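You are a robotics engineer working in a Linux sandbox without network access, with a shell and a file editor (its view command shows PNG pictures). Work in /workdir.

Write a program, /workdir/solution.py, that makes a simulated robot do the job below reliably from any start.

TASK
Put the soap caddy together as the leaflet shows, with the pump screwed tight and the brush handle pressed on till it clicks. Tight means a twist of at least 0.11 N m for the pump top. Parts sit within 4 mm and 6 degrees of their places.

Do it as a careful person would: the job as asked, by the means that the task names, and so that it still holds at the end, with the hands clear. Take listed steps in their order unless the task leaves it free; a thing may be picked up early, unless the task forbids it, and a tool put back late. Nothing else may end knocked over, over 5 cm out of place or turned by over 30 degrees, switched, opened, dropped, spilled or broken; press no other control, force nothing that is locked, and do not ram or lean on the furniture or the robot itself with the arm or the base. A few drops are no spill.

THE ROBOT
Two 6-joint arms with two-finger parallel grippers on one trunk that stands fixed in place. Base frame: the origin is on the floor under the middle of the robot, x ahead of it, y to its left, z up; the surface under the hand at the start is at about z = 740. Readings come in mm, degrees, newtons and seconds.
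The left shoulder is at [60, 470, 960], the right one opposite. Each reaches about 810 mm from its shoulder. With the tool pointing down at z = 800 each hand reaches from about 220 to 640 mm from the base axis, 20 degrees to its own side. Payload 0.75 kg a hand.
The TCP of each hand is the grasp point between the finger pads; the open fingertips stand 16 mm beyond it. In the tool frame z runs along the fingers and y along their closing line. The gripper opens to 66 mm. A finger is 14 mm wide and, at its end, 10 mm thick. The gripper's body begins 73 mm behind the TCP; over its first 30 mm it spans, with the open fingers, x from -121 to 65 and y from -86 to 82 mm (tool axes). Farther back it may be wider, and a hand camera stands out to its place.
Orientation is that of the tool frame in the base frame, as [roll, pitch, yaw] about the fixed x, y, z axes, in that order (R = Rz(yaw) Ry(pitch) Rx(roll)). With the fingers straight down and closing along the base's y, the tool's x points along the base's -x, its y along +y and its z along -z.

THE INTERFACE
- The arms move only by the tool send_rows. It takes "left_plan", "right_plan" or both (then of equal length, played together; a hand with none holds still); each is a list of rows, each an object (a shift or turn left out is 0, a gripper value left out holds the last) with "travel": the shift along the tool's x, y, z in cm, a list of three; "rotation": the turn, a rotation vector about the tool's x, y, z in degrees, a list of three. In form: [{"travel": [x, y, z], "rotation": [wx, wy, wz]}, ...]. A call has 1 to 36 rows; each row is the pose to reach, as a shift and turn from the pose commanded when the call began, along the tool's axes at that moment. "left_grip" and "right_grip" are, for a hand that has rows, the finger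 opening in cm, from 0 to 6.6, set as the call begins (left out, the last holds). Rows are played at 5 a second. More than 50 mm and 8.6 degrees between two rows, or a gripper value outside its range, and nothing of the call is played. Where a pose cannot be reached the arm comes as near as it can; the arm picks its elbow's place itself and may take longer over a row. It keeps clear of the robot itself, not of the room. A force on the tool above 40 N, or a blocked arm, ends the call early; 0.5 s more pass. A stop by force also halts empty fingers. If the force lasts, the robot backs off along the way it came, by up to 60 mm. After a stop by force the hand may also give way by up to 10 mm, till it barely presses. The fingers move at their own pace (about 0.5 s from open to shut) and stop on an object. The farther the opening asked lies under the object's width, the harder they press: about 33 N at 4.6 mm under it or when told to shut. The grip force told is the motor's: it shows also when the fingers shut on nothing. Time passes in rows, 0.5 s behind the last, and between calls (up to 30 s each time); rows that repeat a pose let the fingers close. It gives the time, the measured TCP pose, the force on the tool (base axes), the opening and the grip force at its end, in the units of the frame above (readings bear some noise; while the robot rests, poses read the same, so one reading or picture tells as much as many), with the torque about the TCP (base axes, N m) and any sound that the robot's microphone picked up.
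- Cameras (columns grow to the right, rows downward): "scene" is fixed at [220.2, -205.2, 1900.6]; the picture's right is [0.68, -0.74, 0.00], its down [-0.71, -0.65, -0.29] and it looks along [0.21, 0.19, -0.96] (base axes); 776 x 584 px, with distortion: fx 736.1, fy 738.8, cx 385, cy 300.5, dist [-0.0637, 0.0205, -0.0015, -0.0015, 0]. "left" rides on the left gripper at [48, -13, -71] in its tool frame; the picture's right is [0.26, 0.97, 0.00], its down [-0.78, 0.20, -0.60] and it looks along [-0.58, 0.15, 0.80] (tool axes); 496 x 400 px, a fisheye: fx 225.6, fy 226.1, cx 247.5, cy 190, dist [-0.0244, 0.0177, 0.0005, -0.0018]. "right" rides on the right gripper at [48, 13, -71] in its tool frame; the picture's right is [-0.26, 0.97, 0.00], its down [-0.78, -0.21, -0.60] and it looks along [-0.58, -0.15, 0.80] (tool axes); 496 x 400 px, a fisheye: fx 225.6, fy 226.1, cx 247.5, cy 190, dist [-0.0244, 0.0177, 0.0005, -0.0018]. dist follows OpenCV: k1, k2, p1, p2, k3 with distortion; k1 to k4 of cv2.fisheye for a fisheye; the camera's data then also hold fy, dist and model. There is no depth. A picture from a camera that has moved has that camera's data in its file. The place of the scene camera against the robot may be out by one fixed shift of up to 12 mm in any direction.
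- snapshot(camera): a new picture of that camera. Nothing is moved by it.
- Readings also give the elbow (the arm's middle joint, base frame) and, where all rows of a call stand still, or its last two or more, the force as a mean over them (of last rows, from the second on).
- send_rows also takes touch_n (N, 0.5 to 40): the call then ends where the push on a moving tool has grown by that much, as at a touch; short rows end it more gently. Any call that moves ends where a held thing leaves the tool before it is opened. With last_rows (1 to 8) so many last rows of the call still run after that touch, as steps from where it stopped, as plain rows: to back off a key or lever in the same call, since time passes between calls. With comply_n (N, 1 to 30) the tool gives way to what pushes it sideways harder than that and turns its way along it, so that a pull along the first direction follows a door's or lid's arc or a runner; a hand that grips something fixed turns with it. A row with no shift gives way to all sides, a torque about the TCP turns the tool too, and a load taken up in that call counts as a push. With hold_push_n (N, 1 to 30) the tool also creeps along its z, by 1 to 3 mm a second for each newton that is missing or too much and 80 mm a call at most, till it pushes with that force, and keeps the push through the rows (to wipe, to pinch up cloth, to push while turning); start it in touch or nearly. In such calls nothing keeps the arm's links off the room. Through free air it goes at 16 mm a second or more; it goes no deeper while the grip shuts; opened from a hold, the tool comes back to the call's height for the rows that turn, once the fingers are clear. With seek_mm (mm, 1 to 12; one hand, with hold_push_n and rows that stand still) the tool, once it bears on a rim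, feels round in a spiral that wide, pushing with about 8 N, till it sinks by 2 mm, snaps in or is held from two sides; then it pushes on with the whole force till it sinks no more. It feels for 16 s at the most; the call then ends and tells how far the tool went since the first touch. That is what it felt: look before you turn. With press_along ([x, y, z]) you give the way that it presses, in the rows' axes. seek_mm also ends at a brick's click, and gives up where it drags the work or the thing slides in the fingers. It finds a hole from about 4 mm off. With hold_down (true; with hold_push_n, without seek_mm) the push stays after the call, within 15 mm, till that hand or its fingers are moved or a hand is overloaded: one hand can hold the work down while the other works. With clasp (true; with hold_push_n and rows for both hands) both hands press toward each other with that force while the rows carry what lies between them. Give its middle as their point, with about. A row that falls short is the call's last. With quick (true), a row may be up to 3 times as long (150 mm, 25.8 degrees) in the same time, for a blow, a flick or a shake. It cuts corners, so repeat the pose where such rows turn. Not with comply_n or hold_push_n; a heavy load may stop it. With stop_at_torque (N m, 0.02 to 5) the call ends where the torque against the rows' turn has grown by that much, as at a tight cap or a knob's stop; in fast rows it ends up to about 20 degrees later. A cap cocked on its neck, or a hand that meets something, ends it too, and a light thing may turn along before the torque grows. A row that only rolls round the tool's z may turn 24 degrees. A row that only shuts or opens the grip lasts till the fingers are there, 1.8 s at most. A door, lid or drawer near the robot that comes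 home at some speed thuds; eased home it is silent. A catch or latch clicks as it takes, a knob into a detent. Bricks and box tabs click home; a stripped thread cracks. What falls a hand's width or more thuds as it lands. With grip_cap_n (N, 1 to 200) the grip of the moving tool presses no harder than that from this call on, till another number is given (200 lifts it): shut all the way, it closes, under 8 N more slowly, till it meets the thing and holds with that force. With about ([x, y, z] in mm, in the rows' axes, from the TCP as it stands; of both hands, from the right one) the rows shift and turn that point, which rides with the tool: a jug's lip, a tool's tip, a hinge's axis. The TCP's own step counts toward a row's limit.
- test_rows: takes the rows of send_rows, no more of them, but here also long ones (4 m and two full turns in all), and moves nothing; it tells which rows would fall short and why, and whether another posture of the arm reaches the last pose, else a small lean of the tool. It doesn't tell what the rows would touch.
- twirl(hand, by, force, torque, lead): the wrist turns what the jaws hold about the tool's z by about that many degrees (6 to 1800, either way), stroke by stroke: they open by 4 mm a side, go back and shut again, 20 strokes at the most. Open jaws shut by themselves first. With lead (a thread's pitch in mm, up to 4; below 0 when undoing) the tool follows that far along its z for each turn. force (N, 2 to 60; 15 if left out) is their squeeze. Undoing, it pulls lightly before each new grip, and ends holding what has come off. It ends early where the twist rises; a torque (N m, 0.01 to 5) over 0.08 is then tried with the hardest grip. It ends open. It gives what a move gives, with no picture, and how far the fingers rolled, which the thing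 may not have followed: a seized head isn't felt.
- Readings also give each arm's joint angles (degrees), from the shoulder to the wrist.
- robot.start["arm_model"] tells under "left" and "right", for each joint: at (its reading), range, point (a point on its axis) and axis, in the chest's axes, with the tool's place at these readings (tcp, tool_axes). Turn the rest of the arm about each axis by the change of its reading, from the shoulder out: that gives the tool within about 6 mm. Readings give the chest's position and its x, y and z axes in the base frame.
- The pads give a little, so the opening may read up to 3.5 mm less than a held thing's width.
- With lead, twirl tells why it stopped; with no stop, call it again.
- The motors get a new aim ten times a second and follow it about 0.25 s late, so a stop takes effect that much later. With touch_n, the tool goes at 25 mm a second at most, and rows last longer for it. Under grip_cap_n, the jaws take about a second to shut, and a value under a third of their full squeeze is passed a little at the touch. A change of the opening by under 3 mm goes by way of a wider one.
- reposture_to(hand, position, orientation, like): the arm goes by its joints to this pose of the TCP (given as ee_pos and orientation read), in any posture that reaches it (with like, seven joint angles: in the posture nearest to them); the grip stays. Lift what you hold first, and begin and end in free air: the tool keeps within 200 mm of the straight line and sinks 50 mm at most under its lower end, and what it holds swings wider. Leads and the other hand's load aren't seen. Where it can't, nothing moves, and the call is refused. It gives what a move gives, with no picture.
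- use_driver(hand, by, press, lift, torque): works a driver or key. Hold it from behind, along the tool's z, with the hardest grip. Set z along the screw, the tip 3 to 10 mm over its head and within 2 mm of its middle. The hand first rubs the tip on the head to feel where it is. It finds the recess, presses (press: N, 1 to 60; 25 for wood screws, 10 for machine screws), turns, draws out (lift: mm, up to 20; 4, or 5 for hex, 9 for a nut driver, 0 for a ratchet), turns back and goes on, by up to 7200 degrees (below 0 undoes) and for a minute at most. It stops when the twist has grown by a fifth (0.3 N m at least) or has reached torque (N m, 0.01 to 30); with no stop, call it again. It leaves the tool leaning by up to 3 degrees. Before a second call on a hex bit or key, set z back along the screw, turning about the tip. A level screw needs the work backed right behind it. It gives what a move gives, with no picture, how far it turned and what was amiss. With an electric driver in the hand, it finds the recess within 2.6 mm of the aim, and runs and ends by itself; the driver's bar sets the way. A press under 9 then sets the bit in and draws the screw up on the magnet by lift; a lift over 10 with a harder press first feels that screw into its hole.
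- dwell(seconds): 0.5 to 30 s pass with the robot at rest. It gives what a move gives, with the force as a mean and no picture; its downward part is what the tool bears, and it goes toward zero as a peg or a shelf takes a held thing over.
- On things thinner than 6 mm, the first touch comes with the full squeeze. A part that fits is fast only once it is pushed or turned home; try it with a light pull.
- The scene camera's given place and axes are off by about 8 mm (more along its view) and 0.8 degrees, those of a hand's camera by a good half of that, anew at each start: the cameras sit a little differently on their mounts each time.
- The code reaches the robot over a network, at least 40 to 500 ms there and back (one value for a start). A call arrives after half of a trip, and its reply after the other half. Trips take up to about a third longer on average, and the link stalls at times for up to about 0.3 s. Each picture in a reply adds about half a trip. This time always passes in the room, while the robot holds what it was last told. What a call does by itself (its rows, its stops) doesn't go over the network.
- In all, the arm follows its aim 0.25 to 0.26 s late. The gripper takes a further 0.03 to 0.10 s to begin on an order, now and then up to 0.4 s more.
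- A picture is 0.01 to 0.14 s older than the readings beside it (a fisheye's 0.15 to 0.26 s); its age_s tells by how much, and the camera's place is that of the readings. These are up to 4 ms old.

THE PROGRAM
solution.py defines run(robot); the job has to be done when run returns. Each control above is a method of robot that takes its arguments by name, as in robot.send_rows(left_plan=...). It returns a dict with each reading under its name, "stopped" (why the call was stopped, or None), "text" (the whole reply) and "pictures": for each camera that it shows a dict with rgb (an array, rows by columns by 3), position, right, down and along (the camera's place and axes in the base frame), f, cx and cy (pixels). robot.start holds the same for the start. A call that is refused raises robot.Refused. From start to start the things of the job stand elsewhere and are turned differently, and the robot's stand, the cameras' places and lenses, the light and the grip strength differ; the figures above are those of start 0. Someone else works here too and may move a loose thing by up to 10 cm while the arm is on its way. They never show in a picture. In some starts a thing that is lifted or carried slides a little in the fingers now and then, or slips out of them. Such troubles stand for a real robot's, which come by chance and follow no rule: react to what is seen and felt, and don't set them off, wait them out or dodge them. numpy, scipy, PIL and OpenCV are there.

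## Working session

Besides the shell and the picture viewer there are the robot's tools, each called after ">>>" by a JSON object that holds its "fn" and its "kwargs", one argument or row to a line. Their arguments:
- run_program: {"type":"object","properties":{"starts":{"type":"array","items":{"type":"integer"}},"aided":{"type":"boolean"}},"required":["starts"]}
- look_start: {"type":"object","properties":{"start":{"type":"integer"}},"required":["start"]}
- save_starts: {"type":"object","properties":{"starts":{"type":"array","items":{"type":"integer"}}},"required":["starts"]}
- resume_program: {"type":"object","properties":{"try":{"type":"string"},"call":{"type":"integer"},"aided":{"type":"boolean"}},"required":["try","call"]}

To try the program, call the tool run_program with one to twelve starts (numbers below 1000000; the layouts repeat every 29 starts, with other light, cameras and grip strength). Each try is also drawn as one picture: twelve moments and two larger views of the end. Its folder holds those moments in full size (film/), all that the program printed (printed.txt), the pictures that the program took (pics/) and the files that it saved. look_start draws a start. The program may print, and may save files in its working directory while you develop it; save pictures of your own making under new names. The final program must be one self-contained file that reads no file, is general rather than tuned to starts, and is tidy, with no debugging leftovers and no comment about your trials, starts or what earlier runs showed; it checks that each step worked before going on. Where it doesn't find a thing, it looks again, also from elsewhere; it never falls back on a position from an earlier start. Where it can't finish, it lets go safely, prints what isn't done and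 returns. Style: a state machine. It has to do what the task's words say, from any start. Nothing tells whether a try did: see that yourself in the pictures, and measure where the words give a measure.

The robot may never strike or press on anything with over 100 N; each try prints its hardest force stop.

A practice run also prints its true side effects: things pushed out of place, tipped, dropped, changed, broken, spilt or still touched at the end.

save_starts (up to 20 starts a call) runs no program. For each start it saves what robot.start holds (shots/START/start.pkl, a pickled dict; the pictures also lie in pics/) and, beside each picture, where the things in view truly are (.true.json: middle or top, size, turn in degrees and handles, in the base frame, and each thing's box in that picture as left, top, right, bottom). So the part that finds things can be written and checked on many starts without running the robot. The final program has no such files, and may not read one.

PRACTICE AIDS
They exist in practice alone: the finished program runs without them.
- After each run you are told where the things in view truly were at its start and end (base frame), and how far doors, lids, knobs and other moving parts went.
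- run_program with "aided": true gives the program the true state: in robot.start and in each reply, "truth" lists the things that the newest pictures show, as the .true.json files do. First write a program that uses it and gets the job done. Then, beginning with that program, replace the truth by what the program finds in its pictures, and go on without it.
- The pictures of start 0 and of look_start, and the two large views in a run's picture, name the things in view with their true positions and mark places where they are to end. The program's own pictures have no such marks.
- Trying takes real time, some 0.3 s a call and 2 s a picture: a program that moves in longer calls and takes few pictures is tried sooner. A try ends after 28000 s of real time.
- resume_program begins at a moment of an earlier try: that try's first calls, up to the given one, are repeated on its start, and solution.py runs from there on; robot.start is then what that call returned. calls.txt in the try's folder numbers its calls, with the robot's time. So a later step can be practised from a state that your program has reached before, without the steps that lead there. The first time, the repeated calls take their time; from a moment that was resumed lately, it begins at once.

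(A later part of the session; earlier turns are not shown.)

```bash
cd /workdir && cat src/f_plan.py
```

```text
from e_world import *
# ---------------------------------------------------------------- grips and places

FINGERTIP = np.array([0.0, 0.0, 16.5])
WIDE = 66.0
X, Y = I3[0], I3[1]


class Grip(NamedTuple):
    tool: np.ndarray  # the tool's pose in the part's frame
    width: float
    opening: float  # with which the fingers come and go
    cost: float


def pinches(point, closing, toward, width, depth, leans, cost=0.0, berth=12.0):
    """Grips on a point, depth behind the fingertips: from the given direction, leaning about the closing line."""
    grips = []
    for lean in leans:
        z = from_vector(closing * lean) @ toward
        R = np.column_stack([np.cross(closing, z), closing, z])
        grips.append(Grip(pose(point - R @ (FINGERTIP - depth * UP), R), width, min(WIDE, width + berth), cost))
    return grips


def round_grips(height, width, depth, leans, cost=0.0, berth=12.0):
    """Grips from all sides on something that is round about the part's z."""
    return [g for a in range(0, 360, 15) for g in pinches(height * UP, rot_z(a) @ Y, -UP, width, depth, leans, cost, berth)]


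def spread(limit, step):
    return np.arange(-limit, limit + 1, step)


GRIPS = {
    "grid": [g for u in SIDES for x in (0, -8, 8, -14, 14, -35, 35, -60, 60, -85, 85) for lean in spread(48, 8)
             for g in pinches(np.array([x, 0, 4.2 + 0.06 * abs(lean)]), u * Y, -UP, 57.8, 3, [lean], abs(x) / 30)],
    "frame": [g for u in SIDES for x in (0, -25, 25, -55, 55, -80, 80) for skew, z, depth in ((0, 42, 12), (-9, 50, 6), (9, 50, 6))
              for g in pinches(np.array([x, 0, z]), u * rot_x(skew) @ Y, rot_x(skew) @ -UP, 57.8, depth, spread(56, 8),
                               (x / 40) ** 2 + abs(skew) / 4)],
    "partition 1": [g for u in SIDES for y in (0, -12, 12) for skew in (0, -7, 7) for z, cost in ((52, 0), (62, 0.7))
                    for g in pinches(np.array([0, y, z]), u * rot_y(skew) @ X, rot_y(skew) @ -UP, 5, 8, spread(70, 10),
                                     cost + abs(y) / 20 + abs(skew) / 3, 14)]
                   + [g for u in SIDES for skew in (0, -7, 7)
                      for g in pinches(68.5 * UP, u * rot_x(skew) @ Y, rot_x(skew) @ -UP, 51, 4.5, spread(70, 10), 3 + abs(skew) / 4)],
    "bottle": round_grips(73, 48.6, 8, spread(60, 10)) + round_grips(103, 21.6, 6, spread(60, 10), 1.0, 16),
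    "head": round_grips(36.5, 9.2, 5, spread(25, 5), 0.0, 10),
    "handle": round_grips(42, 39.6, 12, spread(60, 10)) + round_grips(43, 39.6, 7, spread(60, 10), 0.7),
    "pump": round_grips(66, 29.5, 10, spread(110, 10)),
    "rail": [g for x in (0, -20, 20, -40, 40) for a in range(0, 360, 10) for skew in (0, -20, 20, -35, 35)
             for g in pinches(np.array([x, 0, RAIL_BAR]), rot_x(a) @ Y, rot_x(a) @ -UP, 18, 7, [skew], abs(x) / 40 + abs(skew) / 30)],
}
GRIPS["partition 2"] = GRIPS["partition 1"]


class Place(NamedTuple):
    holder: object  # the part that takes it, or None for the table
    seat: np.ndarray  # its pose there
    gates: tuple  # the heights over the seat at which it meets its guides
    turns: tuple  # the turns about its own z that make no difference
    push: float = 5.0  # the newtons that take it home

    @property
    def entry(self):
        return max(self.gates, default=0)


ROUND, TWO_WAYS = tuple(range(0, 360, 15)), (0, 180)
PLACES = {"grid": Place("dish", pose((0, CELL_Y, DISH_FLOOR)), (17,), TWO_WAYS),
          "frame": Place("dish", pose((0, CELL_Y, DISH_FLOOR + 8)), (9,), TWO_WAYS),
          "partition 1": Place("frame", pose((-SLOT_X, 0, 0)), (60,), TWO_WAYS),
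          "partition 2": Place("frame", pose((SLOT_X, 0, 0)), (60,), TWO_WAYS),
          "bottle": Place("frame", pose((-CELL_X, 0, 0)), (74,), ROUND),
          "pump": Place("bottle", pose((0, 0, 47.5)), (62.5, 5.5), ROUND),
          "head": Place("frame", pose((CELL_X, 0, 0)), (60,), ROUND),
          "handle": Place("head", pose((0, 0, 30.1)), (12,), ROUND, 25),
          "rail": Place("dish", pose((0, SOCKET_Y, DISH_FLOOR)), (26,), TWO_WAYS, 12)}


# ---------------------------------------------------------------- planning

def block(low, high, berth):
    s = Shape(berth)
    s.box(GROUND, low, high, 0)
    s.points = s.done().corners
    return s, I4


FURNITURE = [block((150, -900, 600), (1200, 900, TABLE), 0), block((-300, -700, 600), (178, 700, 835), 10)]
SIDE_BENCH = block((150, 0, TABLE), (1200, 600, TABLE + 90), 0)[0]
PARK = {hand: inverse(hand, pose((300, SHOULDER[hand][1], 980), DOWN)) for hand in HANDS}
STANDOFF, RISE, HOVER = 55.0, 35.0, 14.0


def other(hand):
    return HANDS[hand == "left"]


def clearance(moving, fixed, limit):
    """The least gap between two lists of things, less their berths, and limit at the most."""
    centres = np.array([apply(M, shape.middle) for shape, M in fixed])
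    sizes = np.array([shape.radius + shape.berth for shape, _ in fixed])
    for shape, M in moving:
        for i in np.flatnonzero(norm(centres - apply(M, shape.middle)) < sizes + shape.radius + shape.berth + limit):
            thing, D = fixed[i][0], inv(fixed[i][1]) @ M
            berth = shape.berth + thing.berth
            if (np.abs(apply(D, shape.middle) - thing.middle) < thing.high - thing.middle + shape.radius + berth + limit).all():
                limit = thing.gap(apply(D, shape.points), limit + berth) - berth
                limit = shape.gap(apply(inv(D), thing.points), limit + berth) - berth
    return limit


def strain(q):
    """How ill a posture suits fine work: stretched out, near a joint's end or with a straight wrist. Infinite if it is none."""
    if q is None or (q < JOINT_MIN).any() or (q > JOINT_MAX).any():
        return np.inf
    ends = np.maximum(0, 1 - np.minimum(q - JOINT_MIN, JOINT_MAX - q) / [10, 10, 25, 10, 10, 15])
    return 3 * ends @ ends + 4 * max(0, 1 - abs(q[4]) / 25) ** 2 + (q[3] / 90) ** 2 + 0.3 * (q[5] / 160) ** 2


def sunk(name, grip):
    """How far a part reaches in between the fingers, near enough to be touched by them."""
    x, y, z = (apply(inv(grip.tool), SHAPES[name].points) - FINGERTIP).T
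    return -z[(np.abs(x) < 9 - 0.3 * z) & (np.abs(y) > grip.width / 2 - 8) & (np.abs(y) < grip.opening / 2 + 12)].min(initial=-5)


def backed(M, distance):
    return M @ pose(-distance * UP)


class Plan(NamedTuple):
    cost: float
    hand: str
    grip: Grip
    turn: float  # by which the part goes into its place
    place: Place


class Planner:
    """Chooses grips, ways and viewpoints that the arms reach and that keep clear of everything."""

    def __init__(self, world):
        self.world = world

    def obstacles(self, without=()):
        """The parts that no hand holds, the furniture, and the benches to both sides with whatever may stand on them."""
        world = self.world
        held = [n for hand in HANDS for n in world.riders(hand)]
        ys = np.concatenate([[-330, 330], *(apply(M, shape.corners)[:, 1] for shape, M in world.parts(["leaflet"]))])
        benches = [(SIDE_BENCH, pose((0, y, 0))) for y in (ys.max() + 60, ys.min() - 660)]
        return world.parts([*without, *held]) + FURNITURE + benches

    def load(self, hand):
        """The parts in a hand, with their poses in the tool's frame."""
        back = inv(self.world.where(hand))
        return [(SHAPES[n], back @ self.world.where(n)) for n in self.world.riders(hand)]

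    def moving(self, hand, q, opening=None):
        things = arm_things(hand, q, self.world.opening[hand] if opening is None else opening)
        return things[:3] + [(shape, things[0][1] @ M) for shape, M in self.load(hand)]

    def goal(self, place):
        return (I4 if place.holder is None else self.world.where(place.holder)) @ place.seat

    # -- grips

    @staticmethod
    def reach_cost(hand, M, lift):
        """The cost of the postures that grip at M, come and go there, and rise from there."""
        cost = 0.5 * (1 + M[2, 2]) + strain(inverse(hand, M)) if M[2, 2] < 0.2 else np.inf
        if cost < np.inf and strain(inverse(hand, backed(M, STANDOFF))) < np.inf:
            return cost + 0.3 * strain(inverse(hand, shifted(M, lift * UP)))
        return np.inf

    @staticmethod
    def room_cost(hand, M, grip, lift, part, obstacles):
        """The cost of how near those postures come to things."""
        least = 10
        for N, lifted in ((M, False), (backed(M, 15), False), (backed(M, STANDOFF), False),
                          (shifted(M, lift / 2 * UP), True), (shifted(M, lift * UP), True)):
            things = arm_things(hand, inverse(hand, N), grip.width if lifted else grip.opening)[:3]
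            things[0] = things[0][0], shifted(N, 3 * UP)  # the fingertips may touch what the part stands on
            least = clearance(things, obstacles, least)
            if not lifted:
                least = clearance([(finger_shape(grip.opening), N), things[1]], [part], least - 2) + 2
            if least < 1:
                return np.inf
        return 4 / least

    def costing(self, name):
        """Two functions that give the reach cost and the room cost of a grip on a part at a pose."""
        obstacles, memo = self.obstacles([name] + self.world.riders(name)), {}

        def cost(room, hand, M, grip, lift):
            tool = M @ grip.tool
            key = room, hand, lift, grip.width, (np.round(tool[:3] * [50, 50, 50, 1]) + 0.0).tobytes()
            if key not in memo:
                memo[key] = self.room_cost(hand, tool, grip, lift, (SHAPES[name], M), obstacles) if room else self.reach_cost(hand, tool, lift)
            return memo[key]

        return functools.partial(cost, False), functools.partial(cost, True)

    def direct(self, name, place):
        """The cheapest way to take a part to a place in one grip, or None."""
        reach, room = self.costing(name)
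        M, drop, plans = self.world.where(name), place.entry + HOVER, []
        ends = [(self.goal(place) @ pose(R=rot_z(turn)), turn) for turn in place.turns]
        for hand, grip in itertools.product(HANDS, GRIPS[name]):
            first = grip.cost + reach(hand, M, grip, RISE)
            if first < np.inf:
                plans += [(first + reach(hand, end, grip, drop), hand, grip, end, turn) for end, turn in ends]
        best = Plan(np.inf, None, None, 0, place)
        for cost, hand, grip, end, turn in sorted(plans, key=lambda p: p[0]):
            if cost + 0.8 >= best.cost:
                break
            cost += room(hand, M, grip, RISE)
            if cost < best.cost:
                cost += room(hand, end, grip, drop)
            if cost < best.cost:
                best = Plan(cost, hand, grip, turn, place)
        return best if best.hand else None

    def detour(self, name, place, area):
        """The first leg of a way by a free spot on the table within area (two corners), at the cost of both legs; or None."""
        world, shape = self.world, SHAPES[name]
        reach, room = self.costing(name)
        rest = max(RESTS[name][0], key=lambda r: r[2, :3] @ world.where(name)[2, :3])
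        grips = [g for g in GRIPS[name] if (rest @ g.tool)[2, 2] < -0.5
                 and clearance([(finger_shape(g.opening), shifted(rest @ g.tool, (400, 0, TABLE + 3)))], FURNITURE, 1) >= 1]

        def usable(poses, lift):
            found = []
            for hand in HANDS:
                options = [min(((g.cost + reach(hand, M, g, lift), g, M) for M in poses), key=lambda o: o[0]) for g in grips]
                options = ((c + room(hand, M, g, lift), hand, g) for c, g, M in sorted(options, key=lambda o: o[0]) if c < np.inf)
                found += itertools.islice((o for o in options if o[0] < np.inf), 20)
            return found

        takes = usable([world.where(name)], RISE)
        gives = usable([self.goal(place) @ pose(R=rot_z(turn)) for turn in place.turns], place.entry + HOVER)
        others, seats = self.obstacles([name])[:-4], []
        for _ in range(4000 if takes and gives else 0):
            seat = resting(name, rest, world.random.uniform(*area), world.random.uniform(0, 360))
            corners = apply(seat, shape.corners)[:, :2]
            if len(seats) < 400 and (corners > area[0]).all() and (corners < area[1]).all() and clearance([(shape, seat)], others, 25) >= 25:
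                legs = [sorted(((c + reach(hand, seat, g, RISE), hand, g) for c, hand, g in leg), key=lambda o: o[0]) for leg in (takes, gives)]
                seats.append((legs[0][0][0] + legs[1][0][0], seat, legs))
        self.note = takes, gives, seats  # DEV
        best = Plan(np.inf, None, None, 0, None)
        for cost, seat, legs in sorted(seats, key=lambda s: s[0])[:25]:
            if cost + 0.8 < best.cost:
                first, second = (min(((c + room(hand, seat, g, RISE), hand, g) for c, hand, g in leg[:8] if c < np.inf),
                                     key=lambda o: o[0]) for leg in legs)
                if first[0] + second[0] < best.cost:
                    best = Plan(first[0] + second[0], *first[1:], 0, Place(None, seat, (), (0,)))
        return best if best.hand else None

    # -- ways

    def raised(self, hand, q, height):
        """A posture with the tool that much higher, drawn in if it has to be."""
        M = shifted(forward(hand, q), height * UP)
        inward = unit((SHOULDER[hand] - backed(M, HAND)[:3, 3]) * [1, 1, 0])
        for pull in range(0, 200, 10):
            lifted = inverse(hand, shifted(M, pull * inward), q)
            if lifted is not None and lifted[2] > min(q[2], 30) and (lifted[3:] > JOINT_MIN[3:]).all() and (lifted[3:] < JOINT_MAX[3:]).all():
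                return lifted
        return q

    def route(self, hand, end, opening=None):
        """Postures that lead an arm to the posture end, well clear of things; None if there are none."""
        start = self.world.joints(hand)
        fixed = self.obstacles() + self.moving(other(hand), self.world.joints(other(hand))) + self.world.arm(other(hand))[3:]
        load, opening = self.load(hand), self.world.opening[hand] if opening is None else opening

        def gap(q, limit):
            things = arm_things(hand, q, opening)
            return clearance(things[:3] + [(shape, things[0][1] @ M) for shape, M in load], fixed, limit)

        def length(a, b):
            return np.abs(b - a) @ [9, 9, 7, 3, 4, 2.5]

        ends = [(start, gap(start, 20)), (end, gap(end, 20))]
        if ends[1][1] < 0:
            return None

        @functools.lru_cache(maxsize=None)
        def free(a, b, margin):
            a, b, done = np.array(a), np.array(b), 0.0
            while done < length(a, b):
                q = a + (b - a) * done / length(a, b)
                need = min(margin, *(g - 1.5 + 0.05 * length(q, e) for e, g in ends))
                room = gap(q, need + 45) - need
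                if room < 0:
                    return False
                done += max(room, 10)
            return True

        heights = (0, 30, 70, 120, 180)
        outs, ins = ([self.raised(hand, q, h) for h in heights] for q in (start, end))
        ways = [[start, a, b, end] for a in outs for b in ins]
        ways += [[start, a, c, b, end] for a in outs for b in ins for c in (self.raised(hand, (a + b) / 2, 90), PARK[hand])]
        ways.sort(key=lambda way: sum(length(a, b) + 40 * (length(a, b) > 1) for a, b in zip(way, way[1:])))
        for margin, way in itertools.product((20, 8), ways):
            if all(free(tuple(a), tuple(b), margin) for a, b in zip(way, way[1:])):
                return [b for a, b in zip(way, way[1:]) if length(a, b) > 1] or [end]
        return None

    # -- viewpoints

    def viewpoint(self, hand, subjects, point, keep_off=(), shun=()):
        """The posture from which a hand's camera tells most about how the subjects (shapes with poses) lie at a point.

        keep_off are things to come, which it leaves room for and looks past; shun are postures not to take again.
        """
        world = self.world
        fixed = self.obstacles()
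        sight = unit(np.array([-0.36, 0, 0.93]))
        options = []
        for azimuth, slope, distance, roll in itertools.product(range(0, 360, 30), (20, 35, 55), (160, 210, 270, 340), range(0, 360, 90)):
            R = rot_z(azimuth) @ rot_y(90 + slope) @ rot_z(roll) @ aligning(sight, UP)
            M = pose(point - R @ (distance * sight + world.mount(hand)[:3, 3]), R)
            q = inverse(hand, M)
            if strain(q) < 4 and all(np.abs(q - s).max() > 25 for s in shun):
                options.append((q, M))
        hiding = fixed[:-4] + list(keep_off[:3]) + list(subjects)
        scored = []
        for q, M in options:
            eye = M @ world.mount(hand)
            doubt = sum(np.linalg.inv(self.information(eye, hiding + [(finger_shape(WIDE), M)], *s, point)) for s in subjects)
            weights = np.array([1, 1, 0.5, 1, 1, 1])
            scored.append((np.log(np.diag(doubt) @ weights) + 0.15 * strain(q) + 0.002 * np.abs(q - world.joints(hand)).max(), q))
        for _, q in sorted(scored, key=lambda s: s[0]):
            things = arm_things(hand, q, WIDE)[:3]
            if clearance(things, fixed, 15) >= 15 and clearance(things, keep_off, 10) >= 10:
                return q
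        return None

    @staticmethod
    def information(eye, things, shape, M, point):
        """What the edges of a shape that are in sight tell about its shift at a point and its turn."""
        points, stretches, _ = shape.samples(apply(inv(M), eye[:3, 3]))
        step = len(points) // 60 + 1
        points, stretches = apply(M, points[::step]), stretches[::step] @ M[:3, :3].T * step
        far, rays = norm(points - eye[:3, 3]), unit(points - eye[:3, 3])
        local = rays @ eye[:3, :3]
        seen = (local[:, 2] > 0.55) & (np.abs(local[:, 1]) < 0.7) & (cast_all(things, eye[:3, 3], rays)[0] > far - 1.5)
        across = np.cross(stretches, rays)[seen]
        rates = np.c_[unit(across), np.radians(np.cross(points[seen] - point, unit(across)))]
        return (rates.T * norm(across) * (150 / far[seen]) ** 3) @ rates / 10 + np.eye(6) / 4
```

```bash
cd /workdir && cat src/g_arm.py
```

```text
from f_plan import *
# ---------------------------------------------------------------- moving and looking

STIFFNESS = np.array([3.5, 3.8, 3.8, 3.2, 3.8, 0.19])  # of the joints, N m a degree
RUN_UP = np.array([0.5, 0.6, 0.7, 0.7, 0.7, 0.7])


class Trouble(Exception):
    """Something didn't go as planned."""


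def tool_read(reading, hand):
    return pose(reading[f"{hand}_ee_pos"], Rotation.from_euler("xyz", reading[f"{hand}_orientation"], degrees=True).as_matrix())


def joints_read(reading, hand):
    """An arm's joint angles; the tool's pose tells them more finely than their own reading."""
    q = np.array(reading[f"{hand}_joint angles"])[[0, 1, 3, 4, 5, 6]] * JOINT_SIGN[hand]
    fine = inverse(hand, tool_read(reading, hand), q)
    return fine if fine is not None and np.abs(fine - q).max() < 0.3 else q


def dead_band(hand, q):
    """The middle and the half width of the range in which each joint rests off its command."""
    elbow, wrist, M = arm_links(hand, q)
    out, fore = rot_z(q[0])[:, 0], rot_z(q[0]) @ rot_y(q[1] + q[2]) @ rot_z(q[3])
    upper, lower, tool = (elbow - SHOULDER[hand]) @ out / 300, (wrist - elbow) @ out / 300, M[:3, 2] @ out
    load, weight = 0.6 * upper + 0.4 * lower + 0.1 * tool, np.cross(UP, M[:3, 2])
    middle = np.array([0, 1.55 * load, 0.38 * (lower + 0.25 * tool), 0.6 * weight @ fore[:, 2], 0.23 * weight @ fore[:, 1], 0])
    return middle, np.array([0.17, 0.1 + 0.9 * abs(load), 0.37, 0.2, 0.2, 0.16])


class Friction:
    """Learns by how much an arm's dead bands are shifted and widened, from where its joints come to rest."""

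    def __init__(self, hand):
        self.hand = hand
        self.x, self.P = np.r_[np.zeros(6), np.ones(6)], np.diag([0.3] * 6 + [0.2] * 6) ** 2

    def band(self, q):
        middle, half = dead_band(self.hand, q)
        return middle + self.x[:6], half * self.x[6:]

    def drift(self, sigma):
        self.P[:6, :6] += np.diag(sigma * np.array([0.6, 1, 1, 1, 1, 1])) ** 2

    def learn(self, q, command, way):
        """Takes in a posture that the joints slid into, each in its way (0 for one that didn't)."""
        middle, half = self.band(q)
        slid = way != 0
        H = np.c_[np.eye(6), -np.diag(way * dead_band(self.hand, q)[1])][slid]
        scatter = np.linalg.pinv(jacobian(self.hand, q, forward(self.hand, q)[:3, 3]), 0.01) * ([0.35] * 3 + [0.12] * 3)
        spread = H @ self.P @ H.T + (scatter @ scatter.T + 0.06**2 * np.eye(6))[np.ix_(slid, slid)]
        miss = (q - command - middle + way * half)[slid]
        if slid.any() and np.abs(miss).max() < 1.5:
            gain = self.P @ H.T @ np.linalg.inv(spread)
            self.x, self.P = self.x + gain @ miss, self.P - gain @ H @ self.P


def eased(points, hand, pace):
    """Rows along a path of joint angles: at most pace mm a row, starting and ending gently."""
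    points = np.vstack([np.linspace(a, b, 2 + int(np.abs(b - a).max() / 3)) for a, b in zip(points, points[1:])])
    poses = [forward(hand, q) for q in points]
    steps = [between(a, b) for a, b in zip(poses, poses[1:])]
    length = np.r_[0, np.cumsum([max(norm(d[:3]), 4.2 * norm(d[3:]), 3.5 * np.abs(b - a).max(), 1e-6)
                                 for d, a, b in zip(steps, points, points[1:])])]
    marks = [0.0]
    while marks[-1] < length[-1] - 0.01:
        left = length[-1] - marks[-1]
        marks.append(marks[-1] + min(pace, 6 + marks[-1], 1.0 + 0.5 * left, left))
    return np.column_stack([np.interp(marks[1:] or marks, length, c) for c in points.T])


class Rig:
    """Moves the arms to true poses, leading each joint by its friction, and feeds what is read and seen to the estimate."""

    def __init__(self, robot):
        self.robot, self.world = robot, World(robot.start["pictures"]["scene"])
        self.planner = Planner(self.world)
        self.friction = {hand: Friction(hand) for hand in HANDS}
        self.take(robot.start)
        self.command = {hand: self.world.q[hand] - dead_band(hand, self.world.q[hand])[0] for hand in HANDS}

    def take(self, reading):
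        self.reading = reading
        for hand in HANDS:
            self.world.read(hand, joints_read(reading, hand), reading[f"{hand}_gripper_width"])

    def force(self, hand):
        return np.array(self.reading.get(f"{hand}_mean force", self.reading[f"{hand}_wrist_force"]), float)

    def send(self, hand, commands, **options):
        """Plays rows of commanded joint angles."""
        rows = []
        for a, b in zip([self.command[hand], *commands], commands):
            d = between(forward(hand, a), forward(hand, b))
            rows += list(np.linspace(a, b, 2 + int(max(norm(d[:3]) / 48, norm(d[3:]) / 8.3)))[1:])
        for first in range(0, len(rows), 36):
            back = inv(forward(hand, self.command[hand]))
            steps = [back @ forward(hand, q) for q in rows[first:first + 36]]
            plan = [{"travel": (D[:3, 3] / 10).tolist(), "rotation": to_vector(D[:3, :3]).tolist()} for D in steps]
            self.take(self.robot.send_rows(**{f"{hand}_plan": plan}, **options))
            self.command[hand] = rows[first:first + 36][-1]
            if self.reading["stopped"]:
                self.command[hand] = self.world.q[hand]
                self.friction[hand].drift(0.5)
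                raise Trouble(f"the {hand} arm stopped: {self.reading['stopped']}")

    def play(self, hand, postures, touching=False, pushes=0.0, at_point=FINGERTIP, **options):
        """Goes through postures (true joint angles), one a row. A joint that has hardly to move is left to stick.

        pushes are the newtons with which a point of the tool is to bear down in each row.
        """
        friction, start = self.friction[hand], self.world.q[hand]
        at, way, run, commands = start.copy(), np.zeros(6), np.zeros(6), []
        for true, push in zip(postures, np.broadcast_to(pushes, len(postures))):
            q = true - self.world.joint_error(hand)
            step = q - at
            onward = step * way > 0
            going = onward | (np.abs(step) > 0.12)
            run[going] = (onward * run + np.abs(step))[going]
            way[going], at[going] = np.sign(step)[going], q[going]
            middle, half = friction.band(q)
            torque = -push * np.degrees(jacobian(hand, true, apply(forward(hand, true), at_point))[2]) / 1000
            commands.append(at - middle + way * half + torque / STIFFNESS)
        self.send(hand, commands, **options)
        friction.drift(np.clip(0.01 * np.abs(at - start).max(), 0.02, 0.25))
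        self.note = self.world.q[hand] - at, way * (run > 0.4)  # DEV
        if not touching:
            friction.learn(self.world.q[hand], commands[-1], way * (run > 0.4))

    def posture(self, hand, M):
        q = inverse(hand, M, self.world.joints(hand))
        if q is None:
            raise Trouble(f"the {hand} arm doesn't reach")
        return q

    def line(self, hand, M, pace=12, **options):
        """Moves the tool straight to a pose."""
        start = self.world.where(hand)
        d = between(start, M)
        way = [self.posture(hand, start @ nudge(f * d)) for f in np.linspace(0, 1, 2 + int(norm(d[:3]) / 12))]
        self.play(hand, eased(way, hand, pace), **options)

    def press(self, hand, M, force, point):
        """Takes the tool to a pose where it is in touch, and lets a point of it (in its frame) bear down with a force."""
        postures = eased([self.world.joints(hand), self.posture(hand, M)], hand, 4)
        pushes = np.r_[np.zeros(len(postures)), np.linspace(0, force, 2 + int(force / 4))[1:], force, force]
        self.play(hand, postures[np.minimum(np.arange(len(pushes)), len(postures) - 1)], True, pushes, point)

    def arrive(self, hand, M, point, along, within, tries=3):
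        """Brings the tool to a pose from which it will go along a direction, till a point (in its frame) is within so many mm.

        A joint at rest jumps when it breaks free, so all of them take a short run-up, as much along that direction as may be.
        """
        q = self.posture(hand, M)
        J = jacobian(hand, q, apply(M, point))
        sideways = I3 - np.outer(along, along)
        ahead = np.linalg.pinv(J, 0.01) @ np.r_[6 * along, 0, 0, 0]
        runs = [np.where(np.abs(ahead) > 0.2, np.sign(ahead), signs) * np.maximum(np.abs(ahead), RUN_UP)
                for signs in itertools.product(SIDES, repeat=6)]
        run = min(runs, key=lambda r: norm(sideways @ J[:3] @ r) - 0.5 * along @ J[:3] @ r)
        for _ in range(tries):
            now = self.world.where(hand)
            miss = apply(now, point) - apply(M, point)
            if norm(sideways @ miss) < within and abs(miss @ along) < 1 + within and norm(between(now, M)[3:]) < 0.3 + 0.2 * within:
                return
            start = eased([self.world.joints(hand), q - run], hand, 10)
            self.play(hand, np.r_[start[:max(1, len(start) - 3)], [q - f * run for f in (1, 1, 0.6, 0.3, 0.13, 0.04, 0)]])
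            print("    arrive", apply(self.world.where(hand), point) - apply(M, point), self.note[0] * 10)  # DEV

    def travel(self, hand, q, opening=None):
        """Takes an arm to a posture by a clear way; the other arm makes room if it has to."""
        way = self.planner.route(hand, q, opening)
        if way is None and np.abs(self.world.joints(other(hand)) - PARK[other(hand)]).max() > 5 and not self.world.riders(other(hand)):
            self.travel(other(hand), PARK[other(hand)])
            way = self.planner.route(hand, q, opening)
        if way is None:
            raise Trouble(f"the {hand} arm has no clear way")
        self.play(hand, eased([self.world.joints(hand), *way], hand, 30), **({} if opening is None else {f"{hand}_grip": opening / 10}))

    def relax(self, hand):
        """Lets an arm stop pushing."""
        self.play(hand, np.array([self.world.joints(hand)]), touching=True)

    def fingers(self, hand, opening, **options):
        self.send(hand, [self.command[hand]], **{f"{hand}_grip": float(opening) / 10}, **options)
        return self.world.opening[hand]

    def views(self, *cameras):
        pictures = [self.robot.snapshot(camera=camera)["pictures"][camera] for camera in cameras]
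        return [self.world.view(camera, cam) for camera, cam in zip(cameras, pictures)]

    def look(self, cameras, *first):
        """Takes pictures and refines the estimate with them. Gives the parts that were seen."""
        return {name for view in self.views(*cameras) for name in self.world.look(view, first)}
```

```bash
cd /workdir && cat src/h_job.py devlib.py
```

```text
from g_arm import *
# ---------------------------------------------------------------- the job

TABLE_SPOTS = [np.array([x, y]) for x in (330, 510, 690) for y in (-340, -170, 0, 170, 340)]
LEAFLET_SPOTS = [np.array([x, y]) for x in (700, 840) for y in (-80, 180)]
COLLAR_GRIP, OVER_NOZZLE, PITCH = 76.0, 47.0, 3.0
SCREW_PUSH, TIGHT_READING = 21.0, 0.15


class Job:
    """The state machine. Each state is a method that gives the next state, or None at the end."""

    def __init__(self, robot):
        self.rig = Rig(robot)
        self.world, self.planner = self.rig.world, self.rig.planner
        self.todo, self.troubles = list(PLACES), 0
        self.name = self.plan = self.area = None

    def run(self, state):
        while state:
            try:
                state = state()
            except Trouble as trouble:
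                print(state.__name__, self.name, str(trouble)[:130])
                self.troubles += 1
                state = self.recover if self.troubles < 8 else None

    # -- helpers

    @property
    def hand(self):
        return self.plan.hand

    def grip_pose(self):
        """Where the tool is to grip the part."""
        return self.world.where(self.name) @ self.plan.grip.tool

    def goal(self):
        """Where the part is to end, turned as near as may be to how it is held."""
        goal = self.planner.goal(self.plan.place)
        if self.plan.place.turns == ROUND:
            return goal @ pose(R=rot_z(heading(goal[:3, :3].T @ self.world.where(self.name)[:3, 0])))
        return goal

    def planned_goal(self):
        return self.planner.goal(self.plan.place) @ pose(R=rot_z(self.plan.turn if self.plan.place.turns == ROUND else 0))

    def over_seat(self, height, goal=None):
        """The tool's pose that holds the part so high over its seat."""
        return shifted(self.goal() if goal is None else goal, height * UP) @ inv(self.world.where(self.name)) @ self.world.where(self.hand)

    def miss(self):
        """How the part lies against its seat: shift and turn."""
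        return between(self.goal(), self.world.where(self.name))

    def sense(self):
        return self.name in self.rig.look((self.hand, other(self.hand)), self.plan.place.holder, self.name)

    # -- states

    def survey(self):
        rig, world = self.rig, self.world
        for hand in HANDS:
            rig.play(hand, eased([world.joints(hand), PARK[hand]], hand, 30), **{f"{hand}_grip": WIDE / 10})
        view, = rig.views("scene")
        for name in RESTS:
            if not (world.find(view, name, LEAFLET_SPOTS, 140) if name == "leaflet" else world.find(view, name, TABLE_SPOTS, 95)):
                print("not found", name)  # DEV
        corners = np.vstack([apply(M, shape.corners)[:, :2] for shape, M in world.parts(["leaflet"])])
        self.area = corners.min(0), corners.max(0)
        return self.calibrate

    def calibrate(self):
        """Shows each hand's camera the table from a few sides, which tells how its arm's readings are off."""
        rig, world = self.rig, self.world
        for hand, side in zip(HANDS, (1, -1)):
            for i, (x, y, z, yaw, lean) in enumerate(((400, 190, 960, -35, 0), (420, 90, 930, 25, -20), (400, 170, 920, -90, 15))):
                M = pose((x, side * y, z), rot_z(side * yaw) @ rot_y(lean) @ DOWN)
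                rig.travel(hand, inverse(hand, M))
                view, = rig.views(hand)
                if i == 0:
                    world.find_fingers(view)
                world.look(view)
            rig.travel(hand, PARK[hand])
        return self.choose

    def choose(self):
        """Plans the next move of a part."""
        if not self.todo:
            return self.finish
        world, planner = self.world, self.planner
        self.name = name = self.todo[0]
        covering = [n for n in self.todo if n in RESTS and n != name and name in RESTS
                    and clearance([(SHAPES[name], shifted(world.where(name), 10 * UP))], [(SHAPES[n], world.where(n))], 3) < 3]
        self.plan = None
        if covering:
            self.name = name = covering[0]
        else:
            self.plan = planner.direct(name, PLACES[name])
        if name.startswith("partition") and "partition 1" in self.todo:
            world.swap("partition 1", "partition 2")
            swapped = planner.direct(name, PLACES[name])
            if swapped and (not self.plan or swapped.cost < self.plan.cost):
                self.plan = swapped
            else:
                world.swap("partition 1", "partition 2")
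        if name in RESTS and (not self.plan or self.plan.cost > 7):
            detour = planner.detour(name, PLACES[name], self.area)
            if detour and (not self.plan or detour.cost < self.plan.cost + 3):
                self.plan = detour
        if not self.plan:
            raise Trouble(f"no hand reaches the {name}")
        return self.approach

    def approach(self):
        rig, world, name, hand = self.rig, self.world, self.name, self.hand
        rig.travel(hand, inverse(hand, backed(self.grip_pose(), STANDOFF)), WIDE)
        world.loosen(name, [1.5, 1.5, 0.3, 0.3, 0.3, 1])
        if name not in rig.look([hand], name):
            raise Trouble(f"the {name} isn't where it was")
        rig.line(hand, backed(self.grip_pose(), sunk(name, self.plan.grip) + 8), **{f"{hand}_grip": self.plan.grip.opening / 10})
        rig.look([hand], name)
        return self.grip

    def grip(self):
        rig, world, name, hand, grip = self.rig, self.world, self.name, self.hand, self.plan.grip
        M = self.grip_pose()
        rig.arrive(hand, backed(M, sunk(name, grip) + 4), FINGERTIP, M[:3, 2], 1.0)
        over_table = apply(M, finger_shape(grip.opening).corners)[:, 2].min() - TABLE
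        rig.line(hand, shifted(M, -(over_table + 1.5) * UP) if over_table < 3 else M, 6, touching=True)
        print("  at grip", between(M, world.where(hand)), "tip", apply(world.where(hand), FINGERTIP)[2], rig.force(hand))  # DEV
        width = rig.fingers(hand, 0)
        print("  width", width, "of", grip.width, between(M, world.where(hand)), rig.reading[hand + "_grip_force"])  # DEV
        if not max(0.8, grip.width - 5) < width < grip.width + 3:
            raise Trouble(f"the fingers missed the {name}")
        off = apply(inv(M), apply(world.where(hand), FINGERTIP))[1] * M[:3, 1]
        world.put(name, shifted(world.where(name), off) @ pose(R=rot_z(-self.plan.turn if self.plan.place.turns == TWO_WAYS else 0)), hand, [1.5, 0.7, 1.5, 1.5, 2, 1.5])
        rig.friction[hand].drift(0.15)
        return self.lift

    def lift(self):
        rig = self.rig
        rig.line(self.hand, shifted(self.world.where(self.hand), RISE * UP), 8)
        rig.look([self.hand], self.name)
        print("  slid", between(inv(self.plan.grip.tool), inv(self.world.where(self.hand)) @ self.world.where(self.name)))  # DEV
        return self.carry

    def carry(self):
        self.rig.travel(self.hand, inverse(self.hand, self.over_seat(self.plan.place.entry + HOVER, self.planned_goal())))
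        self.world.loosen(self.name, [2, 0.3, 3, 0.5, 2, 0.5])
        return self.watch if self.plan.place.holder else self.insert

    def watch(self):
        """The free hand takes a place from which it sees the part go in."""
        world, place, hand, watcher = self.world, self.plan.place, self.hand, other(self.hand)
        poses = [self.over_seat(h) for h in (*place.gates, 0, place.entry + HOVER)] + [backed(self.over_seat(0), STANDOFF)]
        keep_off = [t for M in poses for t in arm_things(hand, self.rig.posture(hand, M), self.plan.grip.opening)[:3]]
        keep_off.append((SHAPES[self.name], world.where(self.name)))
        subjects = [(SHAPES[self.name], shifted(self.goal(), (place.gates[-1] + 4) * UP)), (SHAPES[place.holder], world.where(place.holder))]
        q = self.planner.viewpoint(watcher, subjects, self.goal()[:3, 3] + place.entry * UP, keep_off)
        self.rig.travel(watcher, PARK[watcher] if q is None else q, WIDE)
        return self.insert

    def insert(self):
        """Lines the part up over each of its guides and lowers it; where it catches, it is lifted and lined up anew."""
        rig, world, hand, place = self.rig, self.world, self.hand, self.plan.place
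        self.sense()
        print("  arrived", self.miss())  # DEV
        for gate in place.gates:
            for attempt in range(4):
                foot = apply(inv(world.where(hand)) @ world.where(self.name), (place.entry - gate) * UP)
                rig.arrive(hand, self.over_seat(gate + 5), foot, -UP, 1.5, 1)
                self.sense()
                print("  hover", self.miss(), np.sqrt(np.diag(world.doubt(self.name, (0, 0, 0), place.holder))))  # DEV
                rig.arrive(hand, self.over_seat(gate + 3), foot, -UP, 0.6, 4)
                print("  settled", self.miss())  # DEV
                rig.line(hand, self.over_seat(gate - 7), 3, touching=True)
                print("  entered", self.miss())  # DEV
                if self.miss()[2] < gate - 2:
                    break
            else:
                raise Trouble(f"the {self.name} doesn't go in")
        rig.line(hand, self.over_seat(0), 6, touching=True)
        print("  down", self.miss(), rig.force(hand), rig.reading.keys() - rig.robot.start.keys())  # DEV
        rig.press(hand, shifted(world.where(hand), -UP), place.push, (inv(world.where(hand)) @ world.where(self.name))[:3, 3])
        print("  pressed", self.miss(), rig.force(hand), [l for l in rig.reading["text"].split("\n") if not l.startswith(("left", "right", "chest", "time"))])  # DEV
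        world.loosen(self.name, [0.5, 0.3, 0.5, 0.5, 1, 0.5])
        self.sense()
        print("  seen", self.miss())  # DEV
        return self.release

    def release(self):
        rig, world, name, hand = self.rig, self.world, self.name, self.hand
        rig.relax(hand)
        rig.fingers(hand, self.plan.grip.opening)
        world.put(name, world.where(name), self.plan.place.holder, [1, 1, 0.7, 1, 1, 1])
        rig.line(hand, backed(world.where(hand), STANDOFF), 8)
        return self.check

    def check(self):
        self.sense()
        print("  placed", self.name, self.miss())  # DEV
        if self.plan.place.holder and self.name == "pump":
            return self.wind
        if self.plan.place.holder:
            self.todo.remove(self.name)
        return self.choose

    def over_collar(self, hand, height, roll):
        """The posture with the tool upright, so high over where it grips the pump's collar, and the wrist at that roll."""
        q = inverse(hand, pose(apply(self.world.where("pump"), (COLLAR_GRIP + height) * UP), DOWN))
        return None if q is None else np.r_[q[:5], roll]

    def wind(self):
        """Brings a hand over the pump, with the nozzle between the fingers and the wrist wound back."""
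        rig, world = self.rig, self.world
        hand = min(HANDS, key=lambda h: strain(self.over_collar(h, OVER_NOZZLE, 0)))
        self.plan = self.plan._replace(hand=hand)
        rig.travel(other(hand), PARK[other(hand)])
        rig.travel(hand, self.over_collar(hand, OVER_NOZZLE, self.first_roll()), WIDE)
        rig.look([hand], "pump")
        self.strokes = 0
        return self.stroke

    def first_roll(self):
        tool = forward(self.hand, self.over_collar(self.hand, 0, 0))
        return np.clip(heading(tool[:3, :3].T @ self.world.where("pump")[:3, 1]) % 180 - 180, -155, -25)

    def take_collar(self):
        rig, hand, roll = self.rig, self.hand, self.first_roll()
        way = [self.world.joints(hand)] + [self.over_collar(hand, h, roll) for h in (OVER_NOZZLE, OVER_NOZZLE / 2, 0)]
        rig.play(hand, eased(way, hand, 34), **{f"{hand}_grip": 4.8})
        rig.arrive(hand, forward(hand, way[-1]), np.zeros(3), -UP, 2.0)
        if not 25 < rig.fingers(hand, 0) < 32:
            raise Trouble("the fingers missed the pump's collar")

    def leave_collar(self, turned, sunk):
        rig, world, hand = self.rig, self.world, self.hand
        rig.relax(hand)
        rig.fingers(hand, 48)
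        world.put("pump", world.where("pump") @ pose(-sunk * UP, rot_z(-turned)), "bottle", [0.5, 0.5, 1.5, 0.5, 0.5, 6])
        rig.line(hand, backed(world.where(hand), OVER_NOZZLE))

    def stroke(self):
        """Half a turn of the pump. The hand bears down, so that the bottle stands still till the thread is tight."""
        rig, world, hand = self.rig, self.world, self.hand
        self.take_collar()
        start, twists = world.joints(hand), []
        down = (rig.posture(hand, shifted(world.where(hand), -PITCH / 2 * UP)) - start) * [1, 1, 1, 1, 1, 0]
        for rows in np.array_split(np.linspace(0, 1, 24), 3):
            rig.play(hand, start + rows[:, None] * (down + [0, 0, 0, 0, 0, 180]), True, SCREW_PUSH * np.minimum(0.4 + 10 * rows, 1), np.zeros(3))
            twists.append(rig.reading[f"{hand}_moment"][2])
        tight = np.mean(twists[1:]) > TIGHT_READING
        print("  twists", twists, rig.force(hand), (inv(world.where("bottle")) @ world.where("pump"))[:3, 3], world.where(hand)[:3, 3])  # DEV
        self.leave_collar(180, 0 if tight else PITCH / 2)
        self.strokes += 1
        if tight:
            rig.look([hand], "pump")
            return self.face
        if self.strokes > 12:
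            raise Trouble("the pump doesn't get tight")
        return self.stroke

    def face(self):
        """Turns the bottle by its pump till the nozzle points to the front, and sets it in the middle of its cell."""
        rig, world, hand = self.rig, self.world, self.hand
        goal = self.planner.goal(PLACES["bottle"])
        turn = (heading(world.where("pump")[:3, 0]) - heading(goal[:3, 0]) + 20) % 360 - 20
        off = (goal - world.where("bottle"))[:3, 3] * [1, 1, 0]
        print("  face", turn, off)  # DEV
        if abs(turn) < 3 and norm(off) < 1.5:
            self.todo.remove("pump")
            return self.choose
        self.take_collar()
        turn = min(turn, 160 - world.joints(hand)[5])
        end = rig.posture(hand, shifted(world.where(hand), off))
        rig.play(hand, eased([world.joints(hand), end + [0, 0, 0, 0, 0, turn]], hand, 34), True)
        world.put("bottle", shifted(world.where("bottle"), off), "frame", [1.5, 1.5, 0.3, 0.3, 0.3, 1])
        self.leave_collar(turn, 0)
        rig.look([hand], "bottle", "pump")
        return self.face

    def recover(self):
        rig, world, hand, name = self.rig, self.world, self.hand, self.name
        if world.riders(hand) and abs(world.opening[hand] - self.plan.grip.width) < 3.5:
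            rig.line(hand, shifted(world.where(hand), 15 * UP))
            return self.carry
        print("   was at", world.where(name)[:3, 3])  # DEV
        world.put(name, world.where(name), None, [5] * 6)
        rig.fingers(hand, self.plan.grip.opening)
        rig.line(hand, backed(world.where(hand), 30))
        for h in HANDS:
            rig.travel(h, PARK[h], WIDE)
        view, = rig.views("scene")
        print("truth", [(t["centre"], t["size"], t["yaw"]) for t in _robot.log[-1]["r"]["truth"] if _NAME.get(t["name"]) == name.split()[0] and "size" in t])  # DEV
        spot = [world.where(name)[:2, 3]]
        if name in RESTS and world.find(view, name, spot, 150) or name in FALLEN and world.find(view, name, spot, 150, True):
            return self.choose
        print("lost", name)

    def finish(self):
        for hand in HANDS:
            self.rig.travel(hand, PARK[hand])


def run(robot):
    job = Job(robot)
    job.run(job.survey)

# ======== development harness
import pickle as _pickle, time as _time, os as _os, io as _io, json as _json, traceback as _tb
np.set_printoptions(precision=1,suppress=True,linewidth=200)
_NAME={'bamboo grid':'grid','brush handle':'handle','brush head':'head','caddy frame':'frame','cloth rail':'rail','drip dish':'dish','parts stand':'stand','pump top':'pump','soap bottle':'bottle','bamboo partition':'partition'}
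class _P(_pickle.Pickler):
    def persistent_id(s,o):
        if isinstance(o,type) and globals().get(o.__name__) is o and o.__name__!='Rotation': return o.__name__
        if isinstance(o,Recorder): return '_robot'
class _U(_pickle.Unpickler):
    def persistent_load(s,n): return globals().get(n)
def _dump(o): f=_io.BytesIO(); _P(f).dump(o); return f.getvalue()
def _undump(b): return _U(_io.BytesIO(b)).load()
def _light(r):
    r=dict(r); r['pictures']={c:{k:v for k,v in p.items() if k!='rgb'} for c,p in r.get('pictures',{}).items()}; return r
class Recorder:
    def __init__(s,robot):
        s._r=robot; s.start=robot.start; s.Refused=robot.Refused; s.log=[]; s.n=0; s.truth={}; s.spent={}
    def __getattr__(s,name):
        f=getattr(s._r,name)
        def g(**k):
            s.n+=1
            t=_time.time()
            try: r=f(**k); s.spent[name]=s.spent.get(name,0)+_time.time()-t
            except s.Refused as e:
                s.log.append(dict(n=s.n,name=name,k=k,r=None,err=str(e))); raise
            s.log.append(dict(n=s.n,name=name,k=k,r=_light(r)))
            if name=='snapshot': s.rgb=r['pictures'][k['camera']]['rgb']
            return r
        return g
def _hook(job):
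    look=World.look; W=job.world
    def l(self,view,first=()):
        before=_dump(self); t=_time.time(); seen=look(self,view,first); e=next(e for e in _robot.log[::-1] if e['name']=='snapshot' and e['k']['camera']==view.camera)
        e.update(before=before,after=_dump(self),first=first,notes=self.notes)
        _say(f'   look {e["n"]} {view.camera} {_time.time()-t:.1f}s '+' '.join(n.replace('partition ','p') for n in self.notes)); return seen
    World.look=l
def _say(*a):
    with open('trace.txt','a') as f: __builtins_print(*a,file=f)
import builtins as _b
__builtins_print=_b.print
def print(*a):
    _say(*a)
    if not str(a[0]).startswith(' '): __builtins_print(*a)
def run(robot):
    global _robot
    _robot=Recorder(robot); cfg=_json.load(open('/workdir/dev.json')); t0=_time.time(); _os.makedirs('ck',exist_ok=True)
    if cfg.get('resume'):
        job,state,_robot.n=_undump(open(cfg['resume'],'rb').read()); state=cfg.get('state') or state; job.rig.take(robot.start)
    else: job,state=Job(_robot),cfg.get('state','survey')
    job.todo=cfg.get('todo',job.todo)
    if cfg.get('skip'): job.todo=[n for n in job.todo if n not in cfg['skip']]
    _hook(job)
    def wrap(name):
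        f=getattr(Job,name)
        def g(self):
            self.rig.reading=_light(self.rig.reading); self.planner.note=self.world.last=None
            open(f'ck/{_robot.n:03d}_{name}.pkl','wb').write(_dump((self,name,_robot.n)))
            _say(f'{_robot.n} {name} {self.name} t={self.rig.reading["time_s"]:.0f} real={_time.time()-t0:.0f}'+(f' {self.plan.hand} cost {self.plan.cost:.1f} z {self.plan.grip.tool[:3,2]} at {self.plan.grip.tool[:3,3]} to {self.plan.place.holder}' if name=='approach' else ''))
            if [name,self.todo[0] if self.todo else None]==cfg.get('until'): return None
            return f(self)
        g.__name__=name; setattr(Job,name,g)
    for n in STATES: wrap(n)
    try: job.run(globals()[state](job) if state.startswith('exp') else getattr(job,state))
    except Exception: __builtins_print(_tb.format_exc()[-300:]); _say(_tb.format_exc())
    finally: job.rig.reading=_light(job.rig.reading); job.planner.note=job.world.last=None; open(f'ck/{_robot.n:03d}_zend.pkl','wb').write(_dump((job,'choose',_robot.n))); _pickle.dump(dict(start=_light(robot.start),log=_robot.log),open('log.pkl','wb')); __builtins_print('calls',_robot.n,'real',round(_time.time()-t0),{k:round(v) for k,v in _robot.spent.items()},_time.strftime('%X'))
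STATES=[n for n,f in vars(Job).items() if callable(f) and f.__code__.co_argcount==1 and f.__code__.co_firstlineno>=Job.survey.__code__.co_firstlineno and n not in('first_roll','take_collar')]
```

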